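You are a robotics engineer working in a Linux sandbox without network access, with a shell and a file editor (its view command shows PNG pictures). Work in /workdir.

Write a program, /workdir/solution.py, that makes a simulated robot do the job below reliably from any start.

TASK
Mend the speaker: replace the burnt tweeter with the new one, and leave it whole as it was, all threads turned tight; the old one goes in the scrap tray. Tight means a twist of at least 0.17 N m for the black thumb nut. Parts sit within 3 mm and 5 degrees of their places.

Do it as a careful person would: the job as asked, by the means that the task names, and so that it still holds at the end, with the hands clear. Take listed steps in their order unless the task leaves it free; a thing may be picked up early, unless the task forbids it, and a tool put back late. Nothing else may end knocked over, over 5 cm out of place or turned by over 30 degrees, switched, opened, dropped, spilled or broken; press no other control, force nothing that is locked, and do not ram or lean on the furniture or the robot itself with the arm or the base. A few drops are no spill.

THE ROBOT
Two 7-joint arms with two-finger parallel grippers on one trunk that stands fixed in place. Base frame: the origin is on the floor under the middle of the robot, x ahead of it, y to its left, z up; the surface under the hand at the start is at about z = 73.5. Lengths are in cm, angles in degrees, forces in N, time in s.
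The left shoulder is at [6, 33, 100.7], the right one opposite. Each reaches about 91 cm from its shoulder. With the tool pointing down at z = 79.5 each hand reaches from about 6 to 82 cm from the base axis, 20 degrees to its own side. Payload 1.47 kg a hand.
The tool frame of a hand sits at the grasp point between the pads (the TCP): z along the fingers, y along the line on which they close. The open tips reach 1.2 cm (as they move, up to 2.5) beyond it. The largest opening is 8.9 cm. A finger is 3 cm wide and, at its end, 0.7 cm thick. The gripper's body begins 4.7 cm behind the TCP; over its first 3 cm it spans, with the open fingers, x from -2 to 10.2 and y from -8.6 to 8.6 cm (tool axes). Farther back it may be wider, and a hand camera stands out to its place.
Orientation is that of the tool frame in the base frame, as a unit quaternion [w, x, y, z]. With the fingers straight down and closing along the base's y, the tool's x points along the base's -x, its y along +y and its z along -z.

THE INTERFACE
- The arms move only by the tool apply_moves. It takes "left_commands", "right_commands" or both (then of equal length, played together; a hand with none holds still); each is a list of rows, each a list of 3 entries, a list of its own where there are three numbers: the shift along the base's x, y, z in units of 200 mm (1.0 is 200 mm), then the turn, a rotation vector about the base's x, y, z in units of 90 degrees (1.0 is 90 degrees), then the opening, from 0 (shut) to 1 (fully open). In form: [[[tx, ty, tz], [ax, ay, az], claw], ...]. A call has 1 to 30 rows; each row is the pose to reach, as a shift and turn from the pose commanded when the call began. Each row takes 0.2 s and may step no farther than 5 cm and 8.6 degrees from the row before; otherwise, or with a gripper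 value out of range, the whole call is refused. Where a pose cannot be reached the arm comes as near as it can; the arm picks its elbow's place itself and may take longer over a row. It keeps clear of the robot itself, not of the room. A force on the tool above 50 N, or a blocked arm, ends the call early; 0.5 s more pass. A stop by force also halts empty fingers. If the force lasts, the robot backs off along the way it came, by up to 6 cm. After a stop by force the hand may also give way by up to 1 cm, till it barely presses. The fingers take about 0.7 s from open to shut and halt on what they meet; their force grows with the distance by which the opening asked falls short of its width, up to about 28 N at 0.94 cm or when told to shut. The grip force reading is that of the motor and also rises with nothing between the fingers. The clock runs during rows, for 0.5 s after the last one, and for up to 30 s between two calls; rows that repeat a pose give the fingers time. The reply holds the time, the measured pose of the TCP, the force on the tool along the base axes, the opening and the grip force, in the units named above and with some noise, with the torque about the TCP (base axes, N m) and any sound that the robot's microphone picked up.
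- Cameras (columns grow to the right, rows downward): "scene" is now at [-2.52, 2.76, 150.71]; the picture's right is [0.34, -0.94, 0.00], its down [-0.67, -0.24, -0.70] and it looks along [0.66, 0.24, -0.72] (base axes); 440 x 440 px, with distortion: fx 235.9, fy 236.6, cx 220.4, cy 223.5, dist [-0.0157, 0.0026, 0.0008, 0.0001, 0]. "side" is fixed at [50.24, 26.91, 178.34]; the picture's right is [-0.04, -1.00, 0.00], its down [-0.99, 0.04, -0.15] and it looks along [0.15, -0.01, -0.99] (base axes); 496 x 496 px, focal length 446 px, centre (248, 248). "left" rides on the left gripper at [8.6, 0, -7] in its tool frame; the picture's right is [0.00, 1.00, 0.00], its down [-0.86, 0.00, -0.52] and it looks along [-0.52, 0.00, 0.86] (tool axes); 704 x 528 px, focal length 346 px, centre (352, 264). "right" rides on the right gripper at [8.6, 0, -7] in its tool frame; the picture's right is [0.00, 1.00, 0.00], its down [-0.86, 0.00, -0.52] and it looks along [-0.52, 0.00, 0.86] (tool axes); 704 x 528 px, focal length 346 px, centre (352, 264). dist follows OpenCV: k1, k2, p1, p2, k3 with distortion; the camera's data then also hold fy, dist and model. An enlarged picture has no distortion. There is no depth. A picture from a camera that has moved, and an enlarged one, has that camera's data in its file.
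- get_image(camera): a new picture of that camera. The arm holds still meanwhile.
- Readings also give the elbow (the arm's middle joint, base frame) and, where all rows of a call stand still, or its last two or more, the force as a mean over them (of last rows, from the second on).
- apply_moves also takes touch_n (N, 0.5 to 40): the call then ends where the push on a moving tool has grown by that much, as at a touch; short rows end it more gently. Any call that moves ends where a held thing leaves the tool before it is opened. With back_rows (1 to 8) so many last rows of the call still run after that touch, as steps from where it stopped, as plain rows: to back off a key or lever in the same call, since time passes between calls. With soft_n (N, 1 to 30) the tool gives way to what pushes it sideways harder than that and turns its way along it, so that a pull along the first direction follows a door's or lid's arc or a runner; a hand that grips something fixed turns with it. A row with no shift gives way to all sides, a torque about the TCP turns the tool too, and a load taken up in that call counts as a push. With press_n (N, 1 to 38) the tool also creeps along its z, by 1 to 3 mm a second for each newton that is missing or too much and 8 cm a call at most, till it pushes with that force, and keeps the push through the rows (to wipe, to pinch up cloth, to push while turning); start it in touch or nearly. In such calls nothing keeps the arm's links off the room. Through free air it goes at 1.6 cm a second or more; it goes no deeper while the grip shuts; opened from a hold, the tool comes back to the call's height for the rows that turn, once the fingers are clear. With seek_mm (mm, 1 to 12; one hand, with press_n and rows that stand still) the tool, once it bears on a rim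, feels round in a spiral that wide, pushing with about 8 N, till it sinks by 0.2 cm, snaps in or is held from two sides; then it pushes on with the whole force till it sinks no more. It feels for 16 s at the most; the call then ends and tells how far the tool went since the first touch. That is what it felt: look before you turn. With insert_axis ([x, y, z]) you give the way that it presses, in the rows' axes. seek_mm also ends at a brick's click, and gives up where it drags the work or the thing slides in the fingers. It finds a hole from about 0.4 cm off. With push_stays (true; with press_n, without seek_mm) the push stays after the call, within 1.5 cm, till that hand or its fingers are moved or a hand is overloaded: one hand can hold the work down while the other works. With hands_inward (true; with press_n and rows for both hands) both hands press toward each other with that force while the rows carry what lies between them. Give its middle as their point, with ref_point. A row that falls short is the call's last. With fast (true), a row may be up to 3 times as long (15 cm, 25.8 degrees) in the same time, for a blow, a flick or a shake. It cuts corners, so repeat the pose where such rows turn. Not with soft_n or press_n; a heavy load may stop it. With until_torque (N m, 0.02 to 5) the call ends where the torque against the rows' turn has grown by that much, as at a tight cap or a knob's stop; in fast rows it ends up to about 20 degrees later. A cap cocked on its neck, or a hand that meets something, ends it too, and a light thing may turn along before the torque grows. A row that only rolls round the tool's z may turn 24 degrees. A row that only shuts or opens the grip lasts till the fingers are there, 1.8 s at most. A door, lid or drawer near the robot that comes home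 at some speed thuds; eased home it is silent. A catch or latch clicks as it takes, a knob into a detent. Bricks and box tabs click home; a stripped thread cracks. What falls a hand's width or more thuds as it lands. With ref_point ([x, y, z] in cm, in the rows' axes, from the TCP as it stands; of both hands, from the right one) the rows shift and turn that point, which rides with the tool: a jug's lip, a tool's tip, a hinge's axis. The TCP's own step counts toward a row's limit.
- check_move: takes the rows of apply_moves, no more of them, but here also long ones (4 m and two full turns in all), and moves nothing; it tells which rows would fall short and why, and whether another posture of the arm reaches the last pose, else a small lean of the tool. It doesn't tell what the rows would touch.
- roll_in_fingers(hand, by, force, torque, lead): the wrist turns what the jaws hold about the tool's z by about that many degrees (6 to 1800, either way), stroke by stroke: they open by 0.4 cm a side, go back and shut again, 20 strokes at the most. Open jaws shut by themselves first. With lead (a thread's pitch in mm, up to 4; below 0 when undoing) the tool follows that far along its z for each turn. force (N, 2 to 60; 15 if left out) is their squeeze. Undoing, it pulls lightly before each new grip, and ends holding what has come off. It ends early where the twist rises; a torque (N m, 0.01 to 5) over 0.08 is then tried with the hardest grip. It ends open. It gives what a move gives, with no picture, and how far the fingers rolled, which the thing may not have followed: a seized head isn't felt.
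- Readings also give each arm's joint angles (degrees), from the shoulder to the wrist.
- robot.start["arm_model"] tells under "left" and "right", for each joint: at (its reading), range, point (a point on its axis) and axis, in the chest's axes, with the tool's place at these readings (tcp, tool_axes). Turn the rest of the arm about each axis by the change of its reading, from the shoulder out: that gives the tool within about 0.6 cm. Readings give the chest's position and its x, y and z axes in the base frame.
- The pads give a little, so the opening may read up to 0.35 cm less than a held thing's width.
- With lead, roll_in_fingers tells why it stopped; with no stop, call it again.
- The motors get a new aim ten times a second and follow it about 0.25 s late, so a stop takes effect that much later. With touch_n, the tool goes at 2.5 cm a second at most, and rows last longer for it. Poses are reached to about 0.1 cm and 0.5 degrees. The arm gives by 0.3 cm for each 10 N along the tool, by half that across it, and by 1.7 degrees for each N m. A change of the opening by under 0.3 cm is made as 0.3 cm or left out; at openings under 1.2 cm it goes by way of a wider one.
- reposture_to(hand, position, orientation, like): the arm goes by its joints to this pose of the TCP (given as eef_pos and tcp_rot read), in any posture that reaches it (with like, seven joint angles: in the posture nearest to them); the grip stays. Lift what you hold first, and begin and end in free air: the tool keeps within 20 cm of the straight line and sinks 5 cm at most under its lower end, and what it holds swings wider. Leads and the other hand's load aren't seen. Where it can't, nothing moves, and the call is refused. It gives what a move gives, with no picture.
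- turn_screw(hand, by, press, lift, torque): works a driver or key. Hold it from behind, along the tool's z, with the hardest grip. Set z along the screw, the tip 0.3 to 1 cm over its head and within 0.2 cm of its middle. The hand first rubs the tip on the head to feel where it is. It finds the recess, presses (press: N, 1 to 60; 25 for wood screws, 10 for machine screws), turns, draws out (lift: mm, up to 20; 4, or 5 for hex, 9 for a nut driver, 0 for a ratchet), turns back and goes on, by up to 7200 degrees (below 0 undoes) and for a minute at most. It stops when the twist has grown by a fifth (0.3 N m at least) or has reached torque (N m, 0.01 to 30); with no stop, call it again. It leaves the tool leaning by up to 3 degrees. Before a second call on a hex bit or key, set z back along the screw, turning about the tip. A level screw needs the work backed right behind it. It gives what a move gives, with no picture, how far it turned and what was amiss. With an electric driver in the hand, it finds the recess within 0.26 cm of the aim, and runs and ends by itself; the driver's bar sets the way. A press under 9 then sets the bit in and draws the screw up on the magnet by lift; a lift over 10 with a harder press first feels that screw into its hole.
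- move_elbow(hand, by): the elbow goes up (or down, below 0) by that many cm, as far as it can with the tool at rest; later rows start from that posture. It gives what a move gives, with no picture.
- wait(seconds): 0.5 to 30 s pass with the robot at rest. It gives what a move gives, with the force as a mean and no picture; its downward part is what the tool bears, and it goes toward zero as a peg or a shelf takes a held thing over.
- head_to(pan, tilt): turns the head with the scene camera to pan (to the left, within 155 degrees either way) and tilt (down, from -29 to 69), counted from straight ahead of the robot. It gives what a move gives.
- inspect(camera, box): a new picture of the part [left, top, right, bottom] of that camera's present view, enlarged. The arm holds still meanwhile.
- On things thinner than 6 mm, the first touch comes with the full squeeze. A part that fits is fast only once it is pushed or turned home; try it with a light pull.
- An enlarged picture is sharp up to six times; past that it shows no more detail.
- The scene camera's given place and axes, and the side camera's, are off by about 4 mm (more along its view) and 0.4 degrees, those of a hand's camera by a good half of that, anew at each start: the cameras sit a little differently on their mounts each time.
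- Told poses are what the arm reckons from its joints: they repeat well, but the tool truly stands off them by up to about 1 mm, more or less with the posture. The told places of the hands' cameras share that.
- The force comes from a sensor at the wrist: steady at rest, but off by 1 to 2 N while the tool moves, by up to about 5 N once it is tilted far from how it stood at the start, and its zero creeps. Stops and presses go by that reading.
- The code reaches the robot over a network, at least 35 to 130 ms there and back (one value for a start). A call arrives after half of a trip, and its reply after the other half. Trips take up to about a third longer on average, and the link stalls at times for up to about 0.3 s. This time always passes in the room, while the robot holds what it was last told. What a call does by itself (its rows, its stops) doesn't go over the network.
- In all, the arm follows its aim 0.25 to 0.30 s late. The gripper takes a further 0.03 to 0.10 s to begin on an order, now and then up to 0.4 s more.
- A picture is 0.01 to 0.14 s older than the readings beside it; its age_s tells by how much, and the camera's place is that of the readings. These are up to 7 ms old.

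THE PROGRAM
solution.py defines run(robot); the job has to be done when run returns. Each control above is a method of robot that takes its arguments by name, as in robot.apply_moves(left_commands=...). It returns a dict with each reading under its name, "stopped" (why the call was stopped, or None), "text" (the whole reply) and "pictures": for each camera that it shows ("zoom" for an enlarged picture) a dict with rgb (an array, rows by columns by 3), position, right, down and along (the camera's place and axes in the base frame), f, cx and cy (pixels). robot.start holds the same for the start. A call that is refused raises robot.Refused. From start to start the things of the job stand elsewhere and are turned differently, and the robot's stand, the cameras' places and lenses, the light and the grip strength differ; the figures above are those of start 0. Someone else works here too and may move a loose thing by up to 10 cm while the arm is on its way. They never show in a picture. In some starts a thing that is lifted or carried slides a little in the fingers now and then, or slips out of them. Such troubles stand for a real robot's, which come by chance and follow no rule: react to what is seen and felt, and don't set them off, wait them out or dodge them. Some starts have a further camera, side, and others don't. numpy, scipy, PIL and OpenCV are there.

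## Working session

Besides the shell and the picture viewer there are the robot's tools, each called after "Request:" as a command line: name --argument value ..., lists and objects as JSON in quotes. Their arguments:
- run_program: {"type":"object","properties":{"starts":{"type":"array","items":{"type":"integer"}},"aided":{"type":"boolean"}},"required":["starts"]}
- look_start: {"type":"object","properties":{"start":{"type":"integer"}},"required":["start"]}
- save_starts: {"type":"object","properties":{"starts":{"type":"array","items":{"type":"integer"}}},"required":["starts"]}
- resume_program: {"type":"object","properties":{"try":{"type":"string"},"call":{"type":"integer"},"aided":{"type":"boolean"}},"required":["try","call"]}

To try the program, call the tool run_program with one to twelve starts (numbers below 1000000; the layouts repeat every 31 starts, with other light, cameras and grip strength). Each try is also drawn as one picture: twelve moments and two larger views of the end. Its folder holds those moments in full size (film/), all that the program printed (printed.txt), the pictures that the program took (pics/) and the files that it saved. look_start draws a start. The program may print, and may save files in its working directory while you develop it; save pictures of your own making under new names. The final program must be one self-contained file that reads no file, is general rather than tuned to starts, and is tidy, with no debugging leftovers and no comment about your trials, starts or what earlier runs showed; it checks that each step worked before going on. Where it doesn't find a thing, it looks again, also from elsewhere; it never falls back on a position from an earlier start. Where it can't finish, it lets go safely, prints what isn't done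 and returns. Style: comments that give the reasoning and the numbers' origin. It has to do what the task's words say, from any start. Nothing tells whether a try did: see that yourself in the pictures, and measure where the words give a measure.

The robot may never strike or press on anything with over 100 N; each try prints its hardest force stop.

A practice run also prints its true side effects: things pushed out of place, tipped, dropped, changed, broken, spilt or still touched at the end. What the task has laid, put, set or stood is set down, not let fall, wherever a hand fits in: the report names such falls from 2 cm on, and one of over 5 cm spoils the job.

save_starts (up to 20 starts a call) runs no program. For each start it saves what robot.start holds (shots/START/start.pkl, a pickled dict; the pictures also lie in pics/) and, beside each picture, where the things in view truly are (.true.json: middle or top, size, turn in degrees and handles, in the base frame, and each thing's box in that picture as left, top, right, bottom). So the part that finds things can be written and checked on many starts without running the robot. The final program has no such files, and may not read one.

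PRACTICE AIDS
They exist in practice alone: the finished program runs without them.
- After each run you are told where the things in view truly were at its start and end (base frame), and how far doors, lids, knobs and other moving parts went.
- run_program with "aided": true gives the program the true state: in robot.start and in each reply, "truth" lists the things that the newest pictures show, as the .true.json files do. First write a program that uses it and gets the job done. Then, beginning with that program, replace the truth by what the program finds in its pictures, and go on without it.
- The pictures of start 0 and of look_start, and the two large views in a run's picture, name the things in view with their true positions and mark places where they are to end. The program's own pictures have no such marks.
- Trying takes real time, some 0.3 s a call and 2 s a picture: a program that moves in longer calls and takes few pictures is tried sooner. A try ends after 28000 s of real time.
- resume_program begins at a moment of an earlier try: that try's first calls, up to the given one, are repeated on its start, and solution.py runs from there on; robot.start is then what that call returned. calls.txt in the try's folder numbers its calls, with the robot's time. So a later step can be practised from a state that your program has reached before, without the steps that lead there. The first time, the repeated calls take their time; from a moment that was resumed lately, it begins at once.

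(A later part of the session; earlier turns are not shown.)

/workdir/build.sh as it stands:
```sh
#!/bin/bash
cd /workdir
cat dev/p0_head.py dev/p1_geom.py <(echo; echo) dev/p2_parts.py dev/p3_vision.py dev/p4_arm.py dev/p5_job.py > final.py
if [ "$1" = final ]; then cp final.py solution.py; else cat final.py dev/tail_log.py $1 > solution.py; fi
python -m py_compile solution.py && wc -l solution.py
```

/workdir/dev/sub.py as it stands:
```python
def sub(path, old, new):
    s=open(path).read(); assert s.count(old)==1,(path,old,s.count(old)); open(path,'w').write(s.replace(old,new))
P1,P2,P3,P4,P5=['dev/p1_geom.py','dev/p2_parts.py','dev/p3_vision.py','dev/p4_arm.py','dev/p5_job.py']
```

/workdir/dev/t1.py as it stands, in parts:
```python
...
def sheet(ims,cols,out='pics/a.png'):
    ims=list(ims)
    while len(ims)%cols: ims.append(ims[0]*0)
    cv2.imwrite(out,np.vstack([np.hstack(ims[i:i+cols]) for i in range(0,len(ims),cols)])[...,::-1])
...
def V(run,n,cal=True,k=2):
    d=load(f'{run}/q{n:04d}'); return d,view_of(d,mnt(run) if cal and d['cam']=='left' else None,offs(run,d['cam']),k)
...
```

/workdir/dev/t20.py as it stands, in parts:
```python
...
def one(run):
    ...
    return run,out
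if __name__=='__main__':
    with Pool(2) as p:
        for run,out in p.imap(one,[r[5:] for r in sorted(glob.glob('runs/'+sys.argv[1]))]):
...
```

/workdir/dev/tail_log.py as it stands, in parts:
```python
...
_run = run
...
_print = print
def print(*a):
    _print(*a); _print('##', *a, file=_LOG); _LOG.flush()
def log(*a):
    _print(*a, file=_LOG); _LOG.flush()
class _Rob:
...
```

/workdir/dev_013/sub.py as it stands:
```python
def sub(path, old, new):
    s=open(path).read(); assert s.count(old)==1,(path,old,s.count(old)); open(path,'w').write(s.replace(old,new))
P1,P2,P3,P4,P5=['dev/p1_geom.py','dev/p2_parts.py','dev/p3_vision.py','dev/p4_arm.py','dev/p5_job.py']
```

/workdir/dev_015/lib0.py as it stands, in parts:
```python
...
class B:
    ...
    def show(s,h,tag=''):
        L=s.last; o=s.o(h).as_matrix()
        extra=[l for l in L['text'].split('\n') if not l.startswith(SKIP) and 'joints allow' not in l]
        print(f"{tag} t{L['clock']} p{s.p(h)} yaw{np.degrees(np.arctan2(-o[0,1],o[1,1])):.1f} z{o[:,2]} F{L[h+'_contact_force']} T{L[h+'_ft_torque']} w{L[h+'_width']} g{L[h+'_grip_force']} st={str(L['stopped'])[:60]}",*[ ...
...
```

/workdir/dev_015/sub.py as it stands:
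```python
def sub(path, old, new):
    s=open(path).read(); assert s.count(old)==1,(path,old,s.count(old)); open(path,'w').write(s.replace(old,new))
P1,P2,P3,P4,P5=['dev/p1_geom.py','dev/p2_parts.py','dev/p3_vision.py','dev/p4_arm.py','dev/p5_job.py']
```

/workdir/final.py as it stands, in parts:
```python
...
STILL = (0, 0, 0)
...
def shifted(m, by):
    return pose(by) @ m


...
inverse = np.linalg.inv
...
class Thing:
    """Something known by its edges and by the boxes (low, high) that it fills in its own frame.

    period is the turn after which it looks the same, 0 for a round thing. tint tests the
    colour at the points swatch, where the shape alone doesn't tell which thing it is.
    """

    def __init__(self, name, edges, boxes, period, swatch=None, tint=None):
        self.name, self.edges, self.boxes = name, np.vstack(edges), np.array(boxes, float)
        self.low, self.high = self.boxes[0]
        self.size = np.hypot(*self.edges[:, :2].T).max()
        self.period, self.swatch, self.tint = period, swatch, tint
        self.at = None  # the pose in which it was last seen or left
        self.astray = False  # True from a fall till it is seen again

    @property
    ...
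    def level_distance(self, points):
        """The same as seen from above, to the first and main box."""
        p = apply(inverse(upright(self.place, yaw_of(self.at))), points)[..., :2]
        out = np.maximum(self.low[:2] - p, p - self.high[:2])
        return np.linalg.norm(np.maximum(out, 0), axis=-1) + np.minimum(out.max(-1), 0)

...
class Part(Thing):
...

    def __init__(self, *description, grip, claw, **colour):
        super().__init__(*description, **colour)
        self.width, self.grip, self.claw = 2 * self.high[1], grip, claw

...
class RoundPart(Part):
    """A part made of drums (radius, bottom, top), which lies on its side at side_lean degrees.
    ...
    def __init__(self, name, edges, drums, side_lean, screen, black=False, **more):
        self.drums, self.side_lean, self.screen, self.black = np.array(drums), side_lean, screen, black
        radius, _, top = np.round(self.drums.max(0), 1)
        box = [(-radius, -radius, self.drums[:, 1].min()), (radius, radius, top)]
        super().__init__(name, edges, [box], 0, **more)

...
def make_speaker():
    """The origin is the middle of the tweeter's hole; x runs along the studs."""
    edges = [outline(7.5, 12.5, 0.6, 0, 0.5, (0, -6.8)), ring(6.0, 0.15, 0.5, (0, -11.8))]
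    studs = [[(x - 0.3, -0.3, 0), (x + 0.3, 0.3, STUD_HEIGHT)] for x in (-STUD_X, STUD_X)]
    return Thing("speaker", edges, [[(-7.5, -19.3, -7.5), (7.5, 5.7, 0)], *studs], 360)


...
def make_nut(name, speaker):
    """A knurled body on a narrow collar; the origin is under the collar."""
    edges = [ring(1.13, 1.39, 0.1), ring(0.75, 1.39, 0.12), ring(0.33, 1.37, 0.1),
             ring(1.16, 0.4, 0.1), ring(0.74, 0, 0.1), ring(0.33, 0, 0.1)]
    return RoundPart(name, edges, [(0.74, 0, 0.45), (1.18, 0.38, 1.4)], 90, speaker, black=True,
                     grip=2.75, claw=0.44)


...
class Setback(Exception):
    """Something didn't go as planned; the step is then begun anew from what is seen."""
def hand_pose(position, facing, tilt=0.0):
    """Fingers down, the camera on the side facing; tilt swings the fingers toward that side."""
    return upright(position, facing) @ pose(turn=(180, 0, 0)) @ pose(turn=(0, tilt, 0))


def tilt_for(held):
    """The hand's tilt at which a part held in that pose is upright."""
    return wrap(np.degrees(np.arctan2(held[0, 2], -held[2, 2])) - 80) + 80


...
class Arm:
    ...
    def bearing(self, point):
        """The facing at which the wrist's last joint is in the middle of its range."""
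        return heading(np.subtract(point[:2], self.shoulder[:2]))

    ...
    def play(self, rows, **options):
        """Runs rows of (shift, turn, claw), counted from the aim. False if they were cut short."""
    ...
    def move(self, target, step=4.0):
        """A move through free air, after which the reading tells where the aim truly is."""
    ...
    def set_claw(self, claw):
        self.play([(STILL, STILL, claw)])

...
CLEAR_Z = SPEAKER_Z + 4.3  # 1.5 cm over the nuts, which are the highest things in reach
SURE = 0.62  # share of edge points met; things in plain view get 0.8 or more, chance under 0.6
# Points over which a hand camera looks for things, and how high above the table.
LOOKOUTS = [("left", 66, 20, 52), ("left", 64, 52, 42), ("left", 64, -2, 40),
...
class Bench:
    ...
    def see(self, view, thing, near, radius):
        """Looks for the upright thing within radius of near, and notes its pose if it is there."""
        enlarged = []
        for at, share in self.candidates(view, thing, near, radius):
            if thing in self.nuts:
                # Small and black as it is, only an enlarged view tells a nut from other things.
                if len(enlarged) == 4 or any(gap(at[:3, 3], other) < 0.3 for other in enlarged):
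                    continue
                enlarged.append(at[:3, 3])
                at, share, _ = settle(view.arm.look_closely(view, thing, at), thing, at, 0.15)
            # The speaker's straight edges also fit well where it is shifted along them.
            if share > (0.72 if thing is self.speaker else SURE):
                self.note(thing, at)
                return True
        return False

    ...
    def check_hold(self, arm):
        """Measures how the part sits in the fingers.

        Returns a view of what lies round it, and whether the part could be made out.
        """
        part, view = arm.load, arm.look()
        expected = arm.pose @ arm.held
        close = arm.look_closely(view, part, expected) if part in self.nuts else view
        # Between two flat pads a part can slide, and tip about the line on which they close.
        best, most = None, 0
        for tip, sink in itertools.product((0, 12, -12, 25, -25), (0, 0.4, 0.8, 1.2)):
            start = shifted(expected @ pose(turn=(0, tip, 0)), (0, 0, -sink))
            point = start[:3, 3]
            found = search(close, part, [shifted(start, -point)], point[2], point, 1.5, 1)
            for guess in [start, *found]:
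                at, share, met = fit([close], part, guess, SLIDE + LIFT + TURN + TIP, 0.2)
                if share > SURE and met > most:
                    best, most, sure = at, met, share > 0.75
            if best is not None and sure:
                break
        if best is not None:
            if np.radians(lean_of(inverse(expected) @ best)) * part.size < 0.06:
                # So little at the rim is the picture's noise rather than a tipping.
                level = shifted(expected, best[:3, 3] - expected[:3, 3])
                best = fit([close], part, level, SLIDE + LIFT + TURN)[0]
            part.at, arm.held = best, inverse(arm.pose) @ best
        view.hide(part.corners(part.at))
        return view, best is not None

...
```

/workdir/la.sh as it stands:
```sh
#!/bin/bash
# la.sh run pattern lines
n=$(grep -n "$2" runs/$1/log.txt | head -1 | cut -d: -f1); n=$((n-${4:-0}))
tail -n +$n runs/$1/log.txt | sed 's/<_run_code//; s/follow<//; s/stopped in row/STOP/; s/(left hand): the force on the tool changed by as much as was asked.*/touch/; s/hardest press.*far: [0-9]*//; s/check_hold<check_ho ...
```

```bash
cd /workdir && cat > dev/t21.py <<'E'
exec(open("dev/t20.py").read().rsplit("\nif __name__",1)[0])
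ims=[]
for run in ('015_start1','015_start10','015_start22','015_start4','015_start6','015_start9'):
    _,out=one(run)
    sel=[o for o in out if o[0]=='false' and o[2]>0.3][:2]+sorted([o for o in out if o[0]=='true'],key=lambda o:o[2])[:2]
    for o in sel:
        d,z=V(run,o[1],k=2.0); print(run,o,[t.get('centre') for t in d['truth'] if 'nut' in t['name']])
        im=cv2.resize(((np.clip(z.rgb,0,255)/255)**0.7*255).astype(np.uint8),(240,240)); cv2.putText(im,f'{run[9:]} {o[0]} {o[2]}',(4,16),0,0.5,(255,255,0)); ims.append(im)
sheet(ims,7)
E
python dev/t21.py
```

```text
015_start1 ('false', 333, 0.79) [[58.6, -7.2, 74.2], [65.0, 29.4, 83.1]]
015_start1 ('false', 368, 0.79) [[58.6, -7.2, 74.2], [64.9, 29.4, 83.1]]
015_start1 ('true', 87, 0.73, 0.06, np.float64(83.1)) [[58.6, -7.2, 74.2], [65.0, 29.4, 83.1]]
015_start1 ('true', 142, 0.73, 0.03, np.float64(74.2)) [[58.6, -7.2, 74.2], [65.1, 56.5, 74.2]]
015_start10 ('false', 299, 0.78) [[56.5, 11.0, 74.2], [70.5, 35.5, 83.1]]
015_start10 ('false', 333, 0.77) [[56.5, 11.0, 74.2], [70.5, 35.5, 83.1]]
015_start10 ('true', 475, 0.69, 0.03, np.float64(83.1)) [[63.3, 30.2, 83.1], [70.5, 35.5, 83.1]]
015_start10 ('true', 476, 0.7, 0.02, np.float64(83.1)) [[63.3, 30.2, 83.1], [70.5, 35.5, 83.1]]
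015_start22 ('true', 208, 0.27, 0.02, np.float64(74.2)) [[69.1, 51.5, 74.2], [61.5, -2.6, 74.2]]
015_start22 ('true', 88, 0.72, 0.01, np.float64(74.2)) [[69.1, 51.5, 74.2], [74.7, 18.9, 83.1]]
015_start4 ('false', 198, 0.34) [[56.1, -4.1, 74.2], [67.1, 51.0, 74.2]]
015_start4 ('false', 199, 0.35) [[56.1, -4.1, 74.2], [67.1, 51.0, 74.2]]
015_start4 ('true', 197, 0.67, 0.05, np.float64(74.2)) [[56.1, -4.1, 74.2], [67.1, 51.0, 74.2]]
015_start4 ('true', 336, 0.68, 0.06, np.float64(83.1)) [[56.1, -4.1, 74.2], [66.8, 24.6, 83.1]]
015_start6 ('false', 506, 0.76) [[65.7, 26.9, 83.1], [74.6, 27.9, 83.1]]
015_start6 ('true', 438, 0.71, 0.06, np.float64(83.1)) [[65.7, 26.9, 83.1], [74.6, 27.9, 83.1]]
015_start6 ('true', 406, 0.72, 0.07, np.float64(83.1)) [[65.7, 26.9, 83.1], [74.6, 27.9, 83.1]]
015_start9 ('true', 402, 0.67, 0.06, np.float64(83.1)) [[62.6, 9.9, 83.1], [70.8, 6.3, 83.1]]
015_start9 ('true', 327, 0.73, 0.16, np.float64(83.1)) [[68.0, 24.6, 74.2], [70.8, 6.3, 83.1]]
```

View /workdir/pics/a.png

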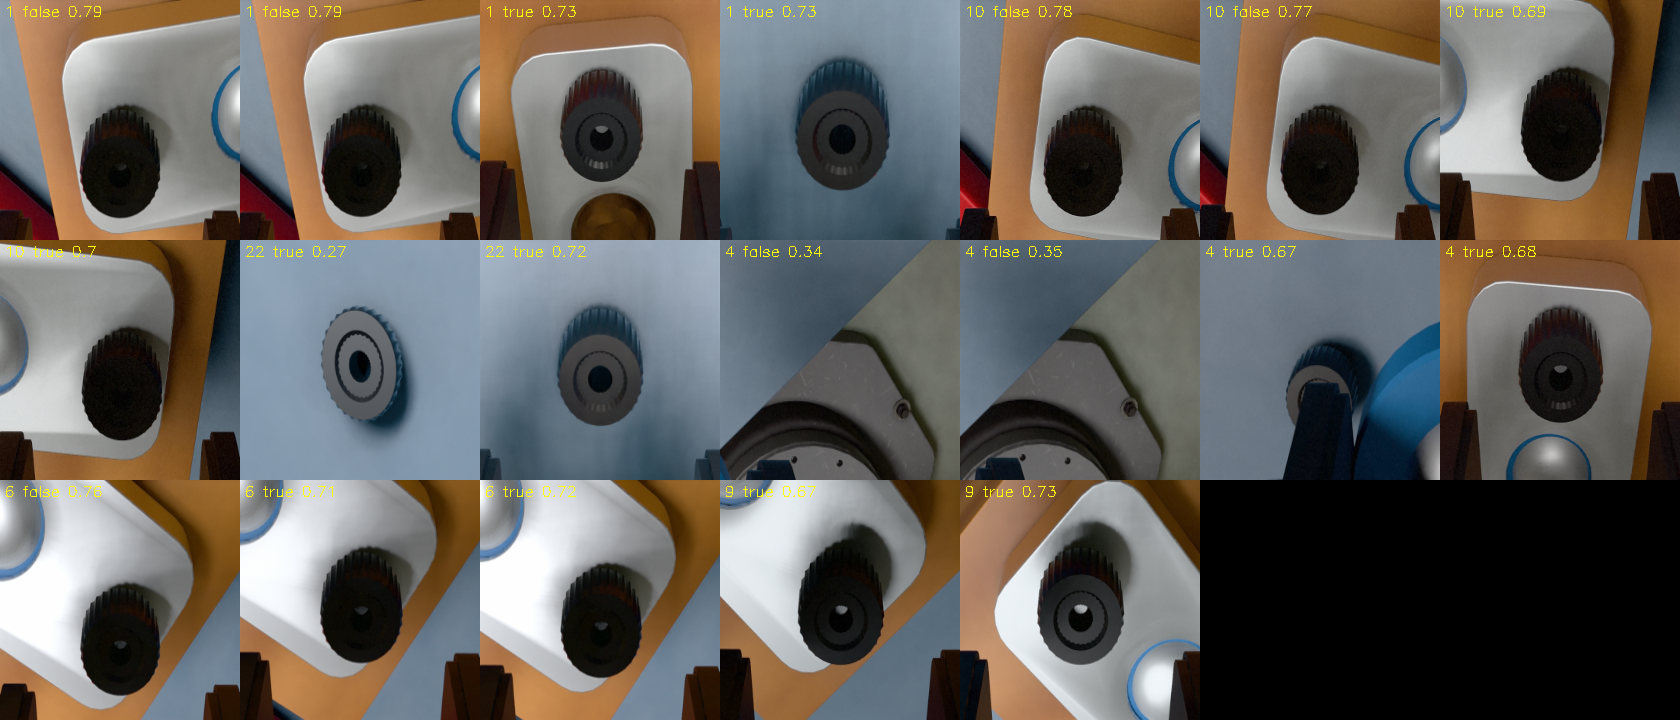

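```bash
cd /workdir && python - <<'E'
exec(open('dev/sub.py').read())
sub(P2,'''    period is the turn after which it looks the same, 0 for a round thing. tint tests the
    colour at the points swatch, where the shape alone doesn't tell which thing it is.
    """

    def __init__(self, name, edges, boxes, period, swatch=None, tint=None):''','''    period is the turn after which it looks the same, 0 for a round thing. sure is the share of
    its edges that a picture must show: in plain view most things get 0.8, chance under 0.6.
    tint tests the colour at the points swatch, where the shape alone doesn't tell what it is.
    """

    def __init__(self, name, edges, boxes, period, sure=0.62, swatch=None, tint=None):''')
sub(P2,"self.period, self.swatch, self.tint = period, swatch, tint","self.period, self.sure, self.swatch, self.tint = period, sure, swatch, tint")
sub(P2,'''    return Thing("speaker", edges, [[(-7.5, -19.3, -7.5), (7.5, 5.7, 0)], *studs], 360)''','''    # Its straight edges also fit well where it is shifted along them, so more of them must show.
    return Thing("speaker", edges, [[(-7.5, -19.3, -7.5), (7.5, 5.7, 0)], *studs], 360, sure=0.72)''')
sub(P2,'''    return RoundPart(name, edges, [(0.74, 0, 0.45), (1.18, 0.38, 1.4)], 90, speaker, black=True,
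                     grip=2.75, claw=0.44)''','''    # The knurls' wavy edge costs a fifth of the share, but in an enlarged view chance gets 0.4.
    return RoundPart(name, edges, [(0.74, 0, 0.45), (1.18, 0.38, 1.4)], 90, speaker, black=True,
                     grip=2.75, claw=0.44, sure=0.56)''')
sub(P2,'''grip, claw, **colour):
        super().__init__(*description, **colour)''','''grip, claw, **looks):
        super().__init__(*description, **looks)''')
sub(P2,"        self.drums, self.side_lean, self.screen, self.black = np.array(drums), side_lean, screen, black\n","        self.drums, self.side_lean = np.array(drums), side_lean\n        self.screen, self.black = screen, black\n")
sub(P5,'''            # The speaker's straight edges also fit well where it is shifted along them.
            if share > (0.72 if thing is self.speaker else SURE):''','''            if share > thing.sure:''')
sub(P5,"if share > SURE and met > most:\n                    best, most, sure = at, met, share > 0.75\n            if best is not None and sure:","if share > part.sure and met > most:\n                    best, most, plain = at, met, share > part.sure + 0.13\n            if best is not None and plain:")
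sub(P5,"SURE = 0.62  # share of edge points met; things in plain view get 0.8 or more, chance under 0.6\n","")
E
cat > dev/x_slip.py <<'E'
import zlib
def run(robot):
    rob = _Rob(robot)
    rng = np.random.default_rng(zlib.crc32(np.asarray(robot.start['pictures']['scene']['rgb']).tobytes()) + SEED)
    hold0, pick0, done = Bench.check_hold, Bench.pick_up, []
    def slip(b, arm, where):
        part = arm.load
        if len(done) >= 4 or part in done or rng.random() > 0.28: return
        done.append(part); p = arm.aim[:3, 3].copy()
        free = where == 'hover' and b.speaker.level_distance(p) > 3 and part is not b.plate and p[0] > 60
        tilt = rng.choice([45, 60, 80]) if free and rng.random() < 0.8 else 0
        log('SLIP', rob.n, part.name, where, tilt); _print('SLIP', part.name, where, tilt)
        if tilt:
            arm.move(hand_pose((p[0], p[1], 90), arm.bearing(p), tilt)); arm.move(shifted(arm.aim, (0, 0, -8 if tilt < 70 else -5)), 1.0)
        else:
            a = rng.uniform(0, 6.3); r = rng.uniform(0, 1.2)
            arm.move(shifted(arm.aim, (0, 0, rng.uniform(0.3, 1.5)))); arm.move(shifted(arm.aim, (r * np.cos(a), r * np.sin(a), 0)))
        arm.load = None; arm.play([(STILL, STILL, part.claw)] * 5); arm.set_claw(0.0); part.astray = True
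        raise Setback(f"the {part.name} slipped out of the fingers")
    def check_hold(self, arm):
        slip(self, arm, 'hover'); return hold0(self, arm)
    def pick_up(self, part):
        arm = pick0(self, part); slip(self, arm, 'lift'); return arm
    Bench.check_hold, Bench.pick_up = check_hold, pick_up
    _run(rob)
SEED = 0
E
./build.sh dev/x_slip.py; python - <<'E'
exec(open('/workdir/final.py').read())
for t in (-20,0,30,60): print(t, tilt_for(inverse(hand_pose(STILL,40,t))))
E
```

```text
1665 solution.py
-20 -20.0
0 0.0
30 30.0
60 60.0
```

Request:
run_program --starts '[0,1,4,10]' --aided true

```text
start 0: the program ran to its end; ended at 992 s after 554 calls; force stops 0; side effects: none; picture: runs/018_start0/film.png
truly, at the start (base frame, cm): cherry wall speaker middle [67.3, 26.4, 78.3], turned -111.0 degrees; new tweeter middle [66.0, 2.5, 75.1], turned 76.0 degrees; aluminium face plate middle [69.7, 32.8, 81.7], turned -111.0 degrees; black thumb nut middle [65.5, 34.4, 83.1], turned -111.0 degrees; black thumb nut middle [73.9, 31.2, 83.1], turned -111.0 degrees; burnt tweeter middle [69.7, 32.8, 80.8], turned -111.0 degrees; scrap top [66.0, 49.5, 73.9], turned -90.0 degrees; scrap tray middle [66.0, 49.5, 74.7], turned -90.0 degrees
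truly, at the end (base frame, cm): cherry wall speaker middle [67.3, 26.5, 78.3], turned -111.0 degrees; new tweeter middle [69.6, 32.8, 80.8], turned 52.0 degrees; aluminium face plate middle [69.7, 32.8, 81.7], turned -110.0 degrees; black thumb nut middle [65.4, 34.4, 83.1], turned 47.0 degrees; black thumb nut middle [73.9, 31.3, 83.1], turned 99.0 degrees; burnt tweeter middle [65.9, 49.6, 75.5], turned -94.0 degrees; scrap top [66.0, 49.5, 73.9], turned -90.0 degrees; scrap tray middle [66.0, 49.5, 74.7], turned -90.0 degrees; leaflet middle [95.0, 49.9, 86.8], turned -87.0 degrees
Done: find the speaker, the tray and the new tweeter.
Done: measure the speaker.
SLIP near nut hover 60
Trouble: the near nut slipped out of the fingers.
Done: take off the near nut.
SLIP far nut hover 0
Trouble: the far nut slipped out of the fingers.
Done: take off the far nut.
Done: take off the face plate.
SLIP burnt tweeter lift 0
Trouble: the burnt tweeter slipped out of the fingers.
Done: put the burnt tweeter in the scrap tray.
SLIP new tweeter hover 0
Trouble: the new tweeter slipped out of the fingers.
Done: put the new tweeter in.
Done: put the face plate back.
Done: screw the far nut tight.
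Done: screw the near nut tight.
Done: slide the speaker back.

start 1: the program ran to its end; ended at 766 s after 431 calls; force stops 0; side effects: none; picture: runs/018_start1/film.png
truly, at the start (base frame, cm): cherry wall speaker middle [67.3, 21.6, 78.3], turned -40.0 degrees; new tweeter middle [57.4, 1.5, 75.1], turned 39.0 degrees; aluminium face plate middle [62.1, 26.0, 81.7], turned -40.0 degrees; black thumb nut middle [59.2, 22.5, 83.1], turned -40.0 degrees; black thumb nut middle [65.0, 29.4, 83.1], turned -40.0 degrees; burnt tweeter middle [62.1, 26.0, 80.8], turned -40.0 degrees; scrap top [66.0, 44.5, 73.9], turned -90.0 degrees; scrap tray middle [66.0, 44.5, 74.7], turned -90.0 degrees
truly, at the end (base frame, cm): cherry wall speaker middle [67.3, 21.6, 78.3], turned -40.0 degrees; new tweeter middle [62.1, 26.0, 80.8], turned 155.0 degrees; aluminium face plate middle [62.1, 26.0, 81.7], turned -40.0 degrees; black thumb nut middle [59.2, 22.5, 83.1], turned 83.0 degrees; black thumb nut middle [65.0, 29.4, 83.1], turned 84.0 degrees; burnt tweeter middle [66.0, 44.4, 75.5], turned -30.0 degrees; scrap top [66.0, 44.5, 73.9], turned -90.0 degrees; scrap tray middle [66.0, 44.5, 74.7], turned -90.0 degrees
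Done: find the speaker, the tray and the new tweeter.
Done: measure the speaker.
Done: take off the near nut.
Done: take off the far nut.
Done: take off the face plate.
Done: put the burnt tweeter in the scrap tray.
SLIP new tweeter hover 0
Trouble: the new tweeter slipped out of the fingers.
Done: put the new tweeter in.
Done: put the face plate back.
Done: screw the far nut tight.
Done: screw the near nut tight.
Done: slide the speaker back.

start 4: the program ran to its end; ended at 1468 s after 781 calls; force stops 0; side effects: none; picture: runs/018_start4/film.png
truly, at the start (base frame, cm): cherry wall speaker middle [65.8, 16.5, 78.3], turned -64.0 degrees; new tweeter middle [67.8, -4.2, 75.1], turned -28.0 degrees; aluminium face plate middle [62.8, 22.6, 81.7], turned -64.0 degrees; black thumb nut middle [58.8, 20.6, 83.1], turned -64.0 degrees; black thumb nut middle [66.9, 24.6, 83.1], turned -64.0 degrees; burnt tweeter middle [62.8, 22.6, 80.8], turned -64.0 degrees; scrap top [66.0, 39.5, 73.9], turned -90.0 degrees; scrap tray middle [66.0, 39.5, 74.7], turned -90.0 degrees
truly, at the end (base frame, cm): cherry wall speaker middle [65.8, 16.5, 78.3], turned -64.0 degrees; new tweeter middle [62.8, 22.6, 80.8], turned 53.0 degrees; aluminium face plate middle [62.8, 22.6, 81.7], turned -64.0 degrees; black thumb nut middle [65.1, -4.1, 74.2], turned 124.0 degrees; black thumb nut middle [66.8, 24.6, 83.1], turned 92.0 degrees; burnt tweeter middle [66.1, 39.7, 75.5], turned -44.0 degrees; scrap top [66.0, 39.5, 73.9], turned -90.0 degrees; leaflet middle [98.6, -12.0, 86.8], turned 90.0 degrees
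Done: find the speaker, the tray and the new tweeter.
Done: measure the speaker.
Done: take off the near nut.
SLIP far nut hover 45
Trouble: the far nut slipped out of the fingers.
Done: take off the far nut.
SLIP face plate lift 0
Trouble: the face plate slipped out of the fingers.
Done: take off the face plate.
SLIP burnt tweeter lift 0
Trouble: the burnt tweeter slipped out of the fingers.
Done: put the burnt tweeter in the scrap tray.
Trouble: the new tweeter slipped out of the fingers.
Trouble: the new tweeter slipped out of the fingers.
Done: put the new tweeter in.
Done: put the face plate back.
Done: screw the far nut tight.
Trouble: the near nut slipped out of the fingers.
Trouble: the left arm doesn't get to where it should.
Trouble: the left arm doesn't get to where it should.
Trouble: the left arm doesn't get to where it should.
Trouble: the left arm doesn't get to where it should.
Trouble: the left arm doesn't get to where it should.
Trouble: the left arm doesn't get to where it should.
Trouble: the left arm doesn't get to where it should.
Not done: screw the near nut tight; slide the speaker back

start 10: the program ran to its end; ended at 840 s after 461 calls; force stops 0; side effects: none; picture: runs/018_start10/film.png
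truly, at the start (base frame, cm): cherry wall speaker middle [70.9, 27.3, 78.3], turned -54.0 degrees; new tweeter middle [58.6, 0.9, 75.1], turned 156.0 degrees; aluminium face plate middle [66.9, 32.8, 81.7], turned -54.0 degrees; black thumb nut middle [63.3, 30.2, 83.1], turned -54.0 degrees; black thumb nut middle [70.5, 35.5, 83.1], turned -54.0 degrees; burnt tweeter middle [66.9, 32.8, 80.8], turned -54.0 degrees; scrap top [66.0, 49.5, 73.9], turned -90.0 degrees; scrap tray middle [66.0, 49.5, 74.7], turned -90.0 degrees
truly, at the end (base frame, cm): cherry wall speaker middle [70.9, 27.4, 78.3], turned -53.0 degrees; new tweeter middle [66.8, 32.8, 80.8], turned -159.0 degrees; aluminium face plate middle [66.8, 32.8, 81.7], turned -53.0 degrees; black thumb nut middle [63.2, 30.1, 83.1], turned 108.0 degrees; black thumb nut middle [70.5, 35.5, 83.1], turned -82.0 degrees; burnt tweeter middle [66.0, 49.6, 75.5], turned -38.0 degrees; scrap top [66.0, 49.5, 73.9], turned -90.0 degrees; scrap tray middle [66.0, 49.5, 74.7], turned -90.0 degrees
Done: find the speaker, the tray and the new tweeter.
Done: measure the speaker.
Done: take off the near nut.
Done: take off the far nut.
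Done: take off the face plate.
Done: put the burnt tweeter in the scrap tray.
SLIP new tweeter hover 0
Trouble: the new tweeter slipped out of the fingers.
Done: put the new tweeter in.
Done: put the face plate back.
SLIP far nut hover 0
Trouble: the far nut slipped out of the fingers.
Trouble: the far nut has shifted in the fingers.
Done: screw the far nut tight.
Done: screw the near nut tight.
Done: slide the speaker back.
```

```bash
cd /workdir && grep -h -A1 "SLIP\|  measure" runs/018_start*/log.txt | grep "SLIP\|  measure" | cut -c1-200; ./la.sh 018_start4 "near nut slipped" 75 8 230
```

```text
SLIP 75 near nut hover 60
    measure near nut False [67.68 62.5  80.59] 60.3 TRUE [([66.7, 62.1, 74.7], 114.0, 90), ([73.9, 31.2, 83.1], -111.0, 0)]
    measure near nut True [67.39 62.4  74.75] 90.4 TRUE [([66.7, 62.1, 74.7], 114.0, 90), ([73.9, 31.2, 83.1], -111.0, 0)]
    measure near nut True [59.27 62.18 73.5 ] 0.0 TRUE [([59.2, 62.2, 74.2], 63.0, 0), ([73.9, 31.2, 83.1], -111.0, 0)]
SLIP 217 far nut hover 0
    measure far nut True [58.14  5.94 73.5 ] 0.0 TRUE [([59.4, 62.0, 74.2], 61.0, 0), ([58.1, 6.0, 74.2], -7.0, 0)]
SLIP 291 burnt tweeter lift 0
    measure burnt tweeter True [69.75 32.84 81.  ] 0.0 TRUE [([69.7, 32.9, 80.8], -109.0, 0)]
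SLIP 345 new tweeter hover 0
    measure new tweeter True [69.71 32.76 81.  ] 0.0 TRUE [([69.7, 32.8, 80.8], 79.0, 0)]
SLIP 202 new tweeter hover 0
    measure new tweeter True [62.61 26.1  82.05] 26.9 TRUE [([62.5, 26.0, 81.9], 108.0, 27)]
SLIP 194 new tweeter hover 0
    measure new tweeter True [66.88 32.45 82.01] 23.1 TRUE [([66.8, 32.5, 81.9], -127.0, 23)]
SLIP 266 far nut hover 0
    measure far nut True [70.88 34.39 82.77] 11.6 TRUE [([56.5, 12.0, 74.2], 52.0, 0), ([70.9, 34.3, 83.3], 114.0, 18)]
SLIP 137 far nut hover 45
    measure far nut True [69.43 51.79 73.5 ] 0.0 TRUE [([56.4, -3.5, 74.2], 39.0, 0), ([69.4, 51.8, 74.2], 99.0, 0)]
SLIP 190 face plate lift 0
    measure face plate True [62.89 22.57 81.  ] 0.0 TRUE [([62.9, 22.6, 81.7], -64.0, 0)]
SLIP 242 burnt tweeter lift 0
    measure burnt tweeter True [63.23 22.41 81.96] 22.1 TRUE [([63.1, 22.5, 81.8], -63.0, 23)]
    measure new tweeter True [ 56.92 -12.75  75.3 ] 0.0 TRUE [([56.9, -12.7, 75.1], -17.0, 0)]
    measure new tweeter True [ 56.7  -13.08  75.3 ] 0.0 TRUE [([56.7, -13.0, 75.1], -18.0, 0)]
    measure near nut False [56.43 -3.53 85.29] 0.1 TRUE [([65.1, -4.1, 74.2], 124.0, 180), ([66.8, 24.6, 83.1], 92.0, 0)]
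    measure near nut False [56.43 -3.53 85.29] 0.1 TRUE [([65.1, -4.1, 74.2], 124.0, 180), ([66.8, 24.6, 83.1], 92.0, 0)]
    measure near nut False [56.43 -3.53 85.29] 0.1 TRUE [([65.1, -4.1, 74.2], 124.0, 180), ([66.8, 24.6, 83.1], 92.0, 0)]
    measure near nut False [56.43 -3.53 85.29] 0.1 TRUE [([65.1, -4.1, 74.2], 124.0, 180), ([66.8, 24.6, 83.1], 92.0, 0)]
    measure near nut False [56.43 -3.53 85.29] 0.1 TRUE [([65.1, -4.1, 74.2], 124.0, 180), ([66.8, 24.6, 83.1], 92.0, 0)]
    measure near nut False [56.43 -3.53 85.29] 0.1 TRUE [([65.1, -4.1, 74.2], 124.0, 180), ([66.8, 24.6, 83.1], 92.0, 0)]
    measure near nut False [56.43 -3.53 85.29] 0.1 TRUE [([65.1, -4.1, 74.2], 124.0, 180), ([66.8, 24.6, 83.1], 92.0, 0)]
    measure near nut False [56.43 -3.53 85.29] 0.1 TRUE [([65.1, -4.1, 74.2], 124.0, 180), ([66.8, 24.6, 83.1], 92.0, 0)]
    measure near nut False [56.43 -3.53 85.29] 0.1 TRUE [([65.1, -4.1, 74.2], 124.0, 180), ([66.8, 24.6, 83.1], 92.0, 0)]
    measure near nut False [56.43 -3.53 85.29] 0.1 TRUE [([65.1, -4.1, 74.2], 124.0, 180), ([66.8, 24.6, 83.1], 92.0, 0)]
    measure near nut True [65.13 -4.1  74.91] 179.7 TRUE [([65.1, -4.1, 74.2], 124.0, 180), ([66.8, 24.6, 83.1], 92.0, 0)]
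    measure near nut True [65.13 -4.1  74.91] 179.7 TRUE [([65.1, -4.1, 74.2], 124.0, 180), ([66.8, 24.6, 83.1], 92.0, 0)]
    measure near nut True [65.13 -4.1  74.93] 179.4 TRUE [([65.1, -4.1, 74.2], 124.0, 180), ([66.8, 24.6, 83.1], 92.0, 0)]
    measure near nut True [65.13 -4.11 74.93] 179.3 TRUE [([65.1, -4.1, 74.2], 124.0, 180), ([66.8, 24.6, 83.1], 92.0, 0)]
    measure near nut True [65.16 -4.07 75.01] 179.7 TRUE [([65.1, -4.1, 74.2], 124.0, 180), ([66.8, 24.6, 83.1], 92.0, 0)]
    measure near nut True [65.13 -4.11 74.91] 179.3 TRUE [([65.1, -4.1, 74.2], 124.0, 180), ([66.8, 24.6, 83.1], 92.0, 0)]
    measure near nut True [65.13 -4.1  74.91] 179.6 TRUE [([65.1, -4.1, 74.2], 124.0, 180), ([66.8, 24.6, 83.1], 92.0, 0)]
489 get_image look<approach<pick_up<pick_up<fetch<start_nut
490 inspect look_closely<see<see<see_again
    see near nut 1.5 True [56.47 -3.55 73.5 ] 0.0 [np.float32(0.86), np.float32(0.85), np.float32(0.76), np.float32(0.5)] [np.float32(0.76)] TRUE [([56.4, -3.5, 74.2], 39.0, 0), ([66.8, 24.6, 83.1], 92.0, 0)]
491 t880.4 move<close_on<pick_up<pick_up l [56.43, -3.57, 79.24] f-89.8 l0.1 F [-0.5, -0.4, -0.7] T 0.03 w 3.88 g 0.0
492 t882.5 close_on<pick_up<pick_up<fetch l [56.52, -3.59, 76.22] f-90.3 l0.1 F [-0.5, 0.0, -0.8] T 0.02 w 3.88 g 0.0
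493 t883.7 set_claw<close_on<pick_up<pick_up<fetch l [56.52, -3.58, 76.21] f-90.3 l0.1 F [-0.6, -0.1, -0.8] T 0.03 w 2.35 g 27.6
494 t885.8 pick_up<pick_up<fetch<start_nut l [56.47, -3.54, 78.91] f-90.3 l0.1 F [-0.4, -0.2, -1.1] T 0.03 w 2.35 g 27.9
495 t887.3 move<travel<line_up<start_nut l [56.43, -3.56, 88.0] f-90.3 l0.1 F [-0.6, -0.1, -0.9] T 0.02 w 0.0 g 22.7 heard: thud STOP 5 (left hand): the held thing left the tool; the commanded pose is now the measured one
## Trouble: the near nut slipped out of the fingers.
496 t888.4 set_claw<back_off l [56.44, -3.56, 88.01] f-90.3 l0.1 F [-0.7, -0.1, -0.9] T 0.03 w 1.5 g 0.1
497 t891.1 back_off l [56.43, -3.53, 92.02] f-90.3 l0.1 F [-0.5, 0.0, -0.9] T 0.02 w 1.5 g 0.1
498 t892.1 move<rise<unfold<look_out l [56.41, -3.6, 94.0] f-90.3 l0.1 F [-0.8, -0.3, -1.0] T 0.03 w 1.5 g 0.1
499 t893.9 unfold<look_out<find_fallen<hunt<approach<pick_up l [51.81, -0.18, 95.99] f-35.9 l19.9 F [-0.8, -0.3, -0.8] T 0.07 w 1.5 g 0.0 elbow [12.71, 28.2, 129.29] [34.6, 6.0, 1.3, 118.0, -0.1, 36.1, 0.0]
500 get_image look<look_out<find_fallen<hunt<approach<pick_up
    see speaker 1.5 True [62.82 22.67 81.  ] 26.0 [np.float32(0.96), np.float32(0.96), np.float32(0.92), np.float32(0.91)]  TRUE [([62.8, 22.6, 81.7], -64.0, 0)]
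501 inspect look_closely<find_fallen<hunt<approach<pick_up<pick_up
    any_way 1 [([63.7, -4.2, 77.2], 18, 0.61), ([63.6, -3.7, 80.1], 158, 0.6), ([63.4, -3.9, 78.1], 20, 0.56), ([63.3, -4.5, 79.6], 19, 0.56)]
502 t906.4 move<travel<measure<measure l [63.75, -4.27, 87.77] f-122.8 l0.1 F [-0.6, 0.0, -1.2] T 0.02 w 1.5 g 0.1
503 get_image look<measure<measure<find_fallen<hunt<approach
504 inspect look_closely<measure<measure<find_fallen<hunt<approach
505 t909.2 move<travel<measure<measure l [63.73, -4.21, 87.78] f-62.8 l0.1 F [-0.5, -0.1, -0.9] T 0.02 w 1.5 g 0.0
506 get_image look<measure<measure<find_fallen<hunt<approach
507 inspect look_closely<measure<measure<find_fallen<hunt<approach
508 t912.0 move<travel<measure<measure l [63.7, -4.21, 87.82] f-2.9 l0.0 F [-0.5, -0.2, -1.0] T 0.02 w 1.5 g 0.1
509 get_image look<measure<measure<find_fallen<hunt<approach
510 inspect look_closely<measure<measure<find_fallen<hunt<approach
511 t914.7 move<travel<measure<measure l [63.7, -4.23, 87.8] f57.2 l0.1 F [-0.6, -0.2, -1.0] T 0.02 w 1.5 g 0.0
512 get_image look<measure<measure<find_fallen<hunt<approach
513 inspect look_closely<measure<measure<find_fallen<hunt<approach
    any_way 5 [([64.7, -4.0, 76.4], 177, 0.4), ([64.8, -4.0, 75.1], 5, 0.35), ([64.3, -4.6, 75.7], 29, 0.31), ([64.5, -4.0, 77.3], 174, 0.32)]
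    measure near nut False [56.43 -3.53 85.29] 0.1 TRUE [([65.1, -4.1, 74.2], 124.0, 180), ([66.8, 24.6, 83.1], 92.0, 0)]
514 t929.1 move<travel<measure<measure l [62.45, 1.06, 87.87] f-111.5 l0.2 F [-0.2, 0.0, -1.0] T 0.04 w 1.5 g 0.0
515 t930.1 move<travel<measure<measure l [62.34, 1.38, 87.8] f-119.2 l0.3 F [-0.7, -0.1, -1.0] T 0.03 w 1.5 g 0.0
516 get_image look<measure<measure<find_fallen<hunt<approach
517 inspect look_closely<measure<measure<find_fallen<hunt<approach
518 t932.9 move<travel<measure<measure l [62.38, 1.31, 87.83] f-59.3 l0.1 F [-0.5, 0.1, -0.7] T 0.02 w 1.5 g 0.0
519 get_image look<measure<measure<find_fallen<hunt<approach
520 inspect look_closely<measure<measure<find_fallen<hunt<approach
521 t935.6 move<travel<measure<measure l [62.4, 1.35, 87.79] f0.7 l0.2 F [-0.5, -0.2, -0.8] T 0.03 w 1.5 g 0.0
522 get_image look<measure<measure<find_fallen<hunt<approach
523 inspect look_closely<measure<measure<find_fallen<hunt<approach
524 t938.3 move<travel<measure<measure l [62.4, 1.33, 87.82] f60.6 l0.1 F [-0.6, -0.1, -0.7] T 0.04 w 1.5 g 0.1
525 get_image look<measure<measure<find_fallen<hunt<approach
526 inspect look_closely<measure<measure<find_fallen<hunt<approach
    any_way 5 [([63.4, 1.4, 75.3], 92, 0.28), ([63.9, 1.3, 76.1], 89, 0.28), ([63.0, 2.0, 75.4], 177, 0.34), ([63.9, 1.2, 78.5], 92, 0.27)]
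    measure near nut False [56.43 -3.53 85.29] 0.1 TRUE [([65.1, -4.1, 74.2], 124.0, 180), ([66.8, 24.6, 83.1], 92.0, 0)]
527 t951.5 move<rise<unfold<look_out l [62.38, 1.38, 94.01] f60.5 l0.1 F [-0.4, -0.5, -1.2] T 0.02 w 1.5 g 0.0
528 t954.1 unfold<look_out<find_fallen<hunt<approach<pick_up l [52.23, -9.65, 95.97] f-42.8 l20.0 F [-0.7, -0.3, -0.9] T 0.07 w 1.5 g 0.1 elbow [14.11, 21.29, 126.91] [63.7, 18.9, -23.5, 102.5, 11.9, 40.5, -7.9]
529 get_image look<look_out<find_fallen<hunt<approach<pick_up
    see speaker 1.5 True [62.76 22.91 81.  ] 26.5 [np.float32(1.0), np.float32(1.0), np.float32(0.89), np.float32(0.86)]  TRUE [([62.8, 22.6, 81.7], -64.0, 0)]
530 inspect look_closely<find_fallen<hunt<approach<pick_up<pick_up
    any_way 1 [([63.3, -7.4, 82.5], 88, 0.59), ([63.7, -5.9, 80.6], 173, 0.61), ([63.6, -6.4, 79.4], 26, 0.53), ([62.8, -7.7, 83.3], 85, 0.55)]
531 t968.9 move<travel<measure<measure l [50.94, -9.7, 87.77] f-133.3 l0.3 F [-0.7, -0.1, -0.6] T 0.04 w 1.5 g 0.0
532 get_image look<measure<measure<find_fallen<hunt<approach
533 inspect look_closely<measure<measure<find_fallen<hunt<approach
534 t971.7 move<travel<measure<measure l [50.85, -9.71, 87.88] f-73.5 l0.1 F [-0.5, 0.1, -0.7] T 0.04 w 1.5 g 0.0
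535 get_image look<measure<measure<find_fallen<hunt<approach
536 inspect look_closely<measure<measure<find_fallen<hunt<approach
537 t974.4 move<travel<measure<measure l [50.87, -9.68, 87.84] f-13.6 l0.2 F [-0.5, -0.2, -0.7] T 0.04 w 1.5 g 0.0
538 get_image look<measure<measure<find_fallen<hunt<approach
539 inspect look_closely<measure<measure<find_fallen<hunt<approach
540 t977.2 move<travel<measure<measure l [50.94, -9.62, 87.76] f46.2 l0.2 F [-0.6, -0.2, -0.5] T 0.03 w 1.5 g 0.1
541 get_image look<measure<measure<find_fallen<hunt<approach
542 inspect look_closely<measure<measure<find_fallen<hunt<approach
    any_way 5 [([49.3, -9.1, 76.4], 91, 0.26), ([50.7, -9.5, 75.7], 87, 0.25), ([49.4, -11.3, 77.3], 94, 0.25), ([49.6, -8.3, 78.1], 93, 0.22)]
    measure near nut False [56.43 -3.53 85.29] 0.1 TRUE [([65.1, -4.1, 74.2], 124.0, 180), ([66.8, 24.6, 83.1], 92.0, 0)]
543 t994.4 move<travel<measure<measure l [50.14, -7.55, 87.82] f-125.1 l0.0 F [-0.4, -0.2, -0.7] T 0.02 w 1.5 g 0.1
544 t995.5 move<travel<measure<measure l [50.08, -7.5, 87.8] f-132.5 l0.0 F [-0.6, -0.2, -0.8] T 0.04 w 1.5 g 0.0
545 get_image look<measure<measure<find_fallen<hunt<approach
546 inspect look_closely<measure<measure<find_fallen<hunt<approach
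547 t998.2 move<travel<measure<measure l [50.13, -7.47, 87.77] f-72.8 l0.2 F [-0.8, 0.0, -0.6] T 0.04 w 1.5 g 0.1
548 get_image look<measure<measure<find_fallen<hunt<approach
549 inspect look_closely<measure<measure<find_fallen<hunt<approach
550 t1001.0 move<travel<measure<measure l [50.09, -7.54, 87.75] f-12.6 l0.0 F [-0.6, -0.1, -0.5] T 0.03 w 1.5 g 0.0
551 get_image look<measure<measure<find_fallen<hunt<approach
```

```bash
cd /workdir && grep -n "any_way 1" runs/018_start4/log.txt | tail -12 | cut -c1-200; ./la.sh 018_start4 "left arm doesn't get" 12 8 260;  grep -B3 -A1 "new tweeter slipped" runs/018_start4/log.txt | cut -c1-240; cat > dev/t22.py <<'E'
exec(open('dev/t1.py').read())
ims=[]
for n in map(int,sys.argv[2:]):
    d,v=V(sys.argv[1],n,k=9); ims.append(cv2.copyMakeBorder(v.rgb.astype(np.uint8),0,704,0,704,0)[:704,:704])
sheet(ims,min(3,len(ims)))
E
python dev/t22.py 018_start4 500 501 504
```

```text
453:    any_way 1 [([56.7, -13.1, 75.2], 5, 0.96), ([56.8, -13.0, 75.3], 4, 0.94), ([56.8, -13.0, 75.2], 4, 0.94), ([56.8, -13.0, 75.3], 4, 0.93)]
627:    any_way 1 [([63.7, -4.2, 77.2], 18, 0.61), ([63.6, -3.7, 80.1], 158, 0.6), ([63.4, -3.9, 78.1], 20, 0.56), ([63.3, -4.5, 79.6], 19, 0.56)]
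662:    any_way 1 [([63.3, -7.4, 82.5], 88, 0.59), ([63.7, -5.9, 80.6], 173, 0.61), ([63.6, -6.4, 79.4], 26, 0.53), ([62.8, -7.7, 83.3], 85, 0.55)]
697:    any_way 1 [([62.9, 11.8, 83.4], 101, 0.73), ([63.1, 11.5, 82.8], 101, 0.72), ([61.2, 8.0, 75.6], 80, 0.88), ([61.2, 8.0, 75.6], 80, 0.88)]
734:    any_way 1 [([49.8, -5.3, 76.8], 94, 0.6), ([49.7, -8.0, 77.5], 93, 0.44), ([49.7, -7.4, 78.0], 93, 0.44), ([39.6, -3.5, 74.6], 72, 0.42)]
784:    any_way 1 [([65.2, -4.0, 74.2], 1, 0.96), ([65.2, -4.0, 74.2], 1, 0.95), ([64.8, -4.5, 75.0], 26, 0.89), ([64.8, -4.5, 75.0], 26, 0.89)]
811:    any_way 1 [([65.2, -4.0, 74.2], 2, 0.95), ([65.1, -4.1, 74.2], 4, 0.92), ([65.1, -4.1, 75.3], 177, 0.95), ([64.7, -4.5, 75.0], 26, 0.84)]
838:    any_way 1 [([64.8, -3.8, 75.6], 21, 0.84), ([65.1, -4.1, 75.4], 178, 0.92), ([65.1, -4.1, 75.4], 177, 0.92), ([65.1, -4.1, 75.4], 177, 0.92)]
865:    any_way 1 [([65.1, -4.0, 74.2], 2, 0.95), ([65.1, -4.1, 75.3], 176, 0.96), ([65.1, -4.1, 75.3], 176, 0.96), ([65.1, -4.1, 75.3], 176, 0.96)]
892:    any_way 1 [([65.1, -4.1, 74.1], 3, 0.92), ([64.8, -4.5, 74.9], 25, 0.85), ([64.8, -4.5, 74.9], 24, 0.85), ([64.8, -4.5, 74.9], 24, 0.85)]
919:    any_way 1 [([65.1, -4.1, 75.5], 178, 0.96), ([64.8, -4.5, 74.8], 23, 0.87), ([64.8, -4.5, 74.8], 23, 0.86), ([64.8, -3.8, 75.5], 20, 0.86)]
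946:    any_way 1 [([65.1, -4.1, 75.5], 178, 0.96), ([65.1, -4.1, 75.4], 178, 0.96), ([65.1, -4.1, 75.5], 178, 0.96), ([64.8, -4.5, 74.9], 24, 0.86)]
642 inspect look_closely<measure<measure<find_fallen<hunt<approach
    any_way 5 [([65.1, -4.1, 74.9], 180, 0.78), ([65.1, -4.1, 73.2], 1, 0.75), ([64.7, -4.5, 73.8], 24, 0.55), ([64.8, -4.6, 73.3], 22, 0.57)]
    measure near nut True [65.13 -4.1  74.91] 179.7 TRUE [([65.1, -4.1, 74.2], 124.0, 180), ([66.8, 24.6, 83.1], 92.0, 0)]
643 t1204.4 set_claw<approach<pick_up<pick_up<fetch l [65.2, -4.06, 87.77] f58.0 l0.2 F [-0.8, 0.1, -0.4] T 0.03 w 3.88 g 0.1
644 t1206.8 move<travel<approach<pick_up l [64.63, -4.57, 87.84] f11.4 l5.3 F [-0.5, -0.1, -0.7] T 0.04 w 3.88 g 0.1 left hand out of reach, approached as far as the arm can: row 7 (row 7: the arm is stretched; short by 0.2 cm and 3.0 degrees)
645 t1208.0 move<travel<approach<pick_up l [64.25, -4.69, 87.81] f-2.9 l4.5 F [-0.5, -0.2, -0.4] T 0.03 w 3.88 g 0.1 left hand out of reach, approached as far as the arm can: row 3 (row 3: the arm is stretched; short by 0.3 cm and 7.0 degrees)
646 t1208.9 move<travel<approach<pick_up l [64.13, -4.67, 87.82] f-6.5 l4.8 F [-0.4, -0.1, -0.4] T 0.03 w 3.88 g 0.0 left hand out of reach, approached as far as the arm can: row 1 (row 1: the arm is stretched; short by 0.1 cm and 4.0 degrees)
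647 t1209.9 move<travel<approach<pick_up l [63.95, -4.6, 87.77] f-9.8 l5.1 F [-0.4, 0.0, -0.4] T 0.04 w 3.88 g 0.1 left hand out of reach, approached as far as the arm can: row 1 (row 1: the arm is stretched; short by 0.2 cm and 3.0 degrees)
## Trouble: the left arm doesn't get to where it should.
648 t1212.6 back_off l [62.43, -3.59, 91.81] f-9.8 l5.1 F [-0.6, -0.1, -0.3] T 0.04 w 3.88 g 0.1
649 t1213.7 move<rise<unfold<look_out l [61.95, -3.22, 94.05] f-9.8 l5.0 F [-0.7, -0.1, -0.4] T 0.04 w 3.88 g 0.1
650 t1215.6 unfold<look_out<find_fallen<hunt<approach<pick_up l [60.31, -1.08, 95.94] f-32.2 l20.0 F [-0.7, -0.2, -0.6] T 0.06 w 3.88 g 0.1 elbow [20.81, 28.41, 126.11] [8.3, 22.1, 27.4, 98.9, -15.3, 42.1, 9.7]
321 t585.1 set_claw<close_on<pick_up<pick_up<fetch l [57.12, -11.91, 77.9] f-44.8 l0.4 F [-0.5, -0.3, -0.4] T 0.02 w 4.56 g 28.1
322 t587.2 pick_up<pick_up<fetch<fit_new_tweeter l [57.11, -11.93, 80.45] f-44.8 l0.4 F [-0.3, -0.1, -1.3] T 0.02 w 4.56 g 28.0
323 t588.4 move<travel<line_up<seat l [57.16, -11.92, 87.66] f-44.8 l0.2 F [-0.4, 0.1, 0.5] T 0.03 w 0.0 g 22.2 stopped in row 4 (left hand): the held thing left the tool; the commanded pose is now the measured one
## Trouble: the new tweeter slipped out of the fingers.
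324 t589.4 set_claw<back_off l [57.15, -11.95, 87.65] f-44.8 l0.1 F [-0.5, -0.2, -0.5] T 0.02 w 1.5 g 0.0
--
348 t633.3 close_on<pick_up<pick_up<fetch l [56.94, -12.8, 77.84] f-44.8 l0.3 F [-0.5, 0.2, -0.3] T 0.02 w 6.39 g 0.1
349 t635.1 set_claw<close_on<pick_up<pick_up<fetch l [57.02, -12.74, 77.85] f-44.8 l0.3 F [-0.6, 0.1, -0.3] T 0.03 w 4.56 g 27.4
350 t637.3 pick_up<pick_up<fetch<fit_new_tweeter l [57.01, -12.86, 80.41] f-44.8 l0.3 F [-0.4, -0.2, -0.6] T 0.02 w 1.77 g 3.1 stopped in row 7 (left hand): the held thing left the tool; the commanded pose is now the measured one
## Trouble: the new tweeter slipped out of the fingers.
351 t638.6 set_claw<back_off l [57.0, -12.86, 80.4] f-44.8 l0.3 F [-0.3, -0.1, -0.5] T 0.02 w 3.26 g 0.1
```

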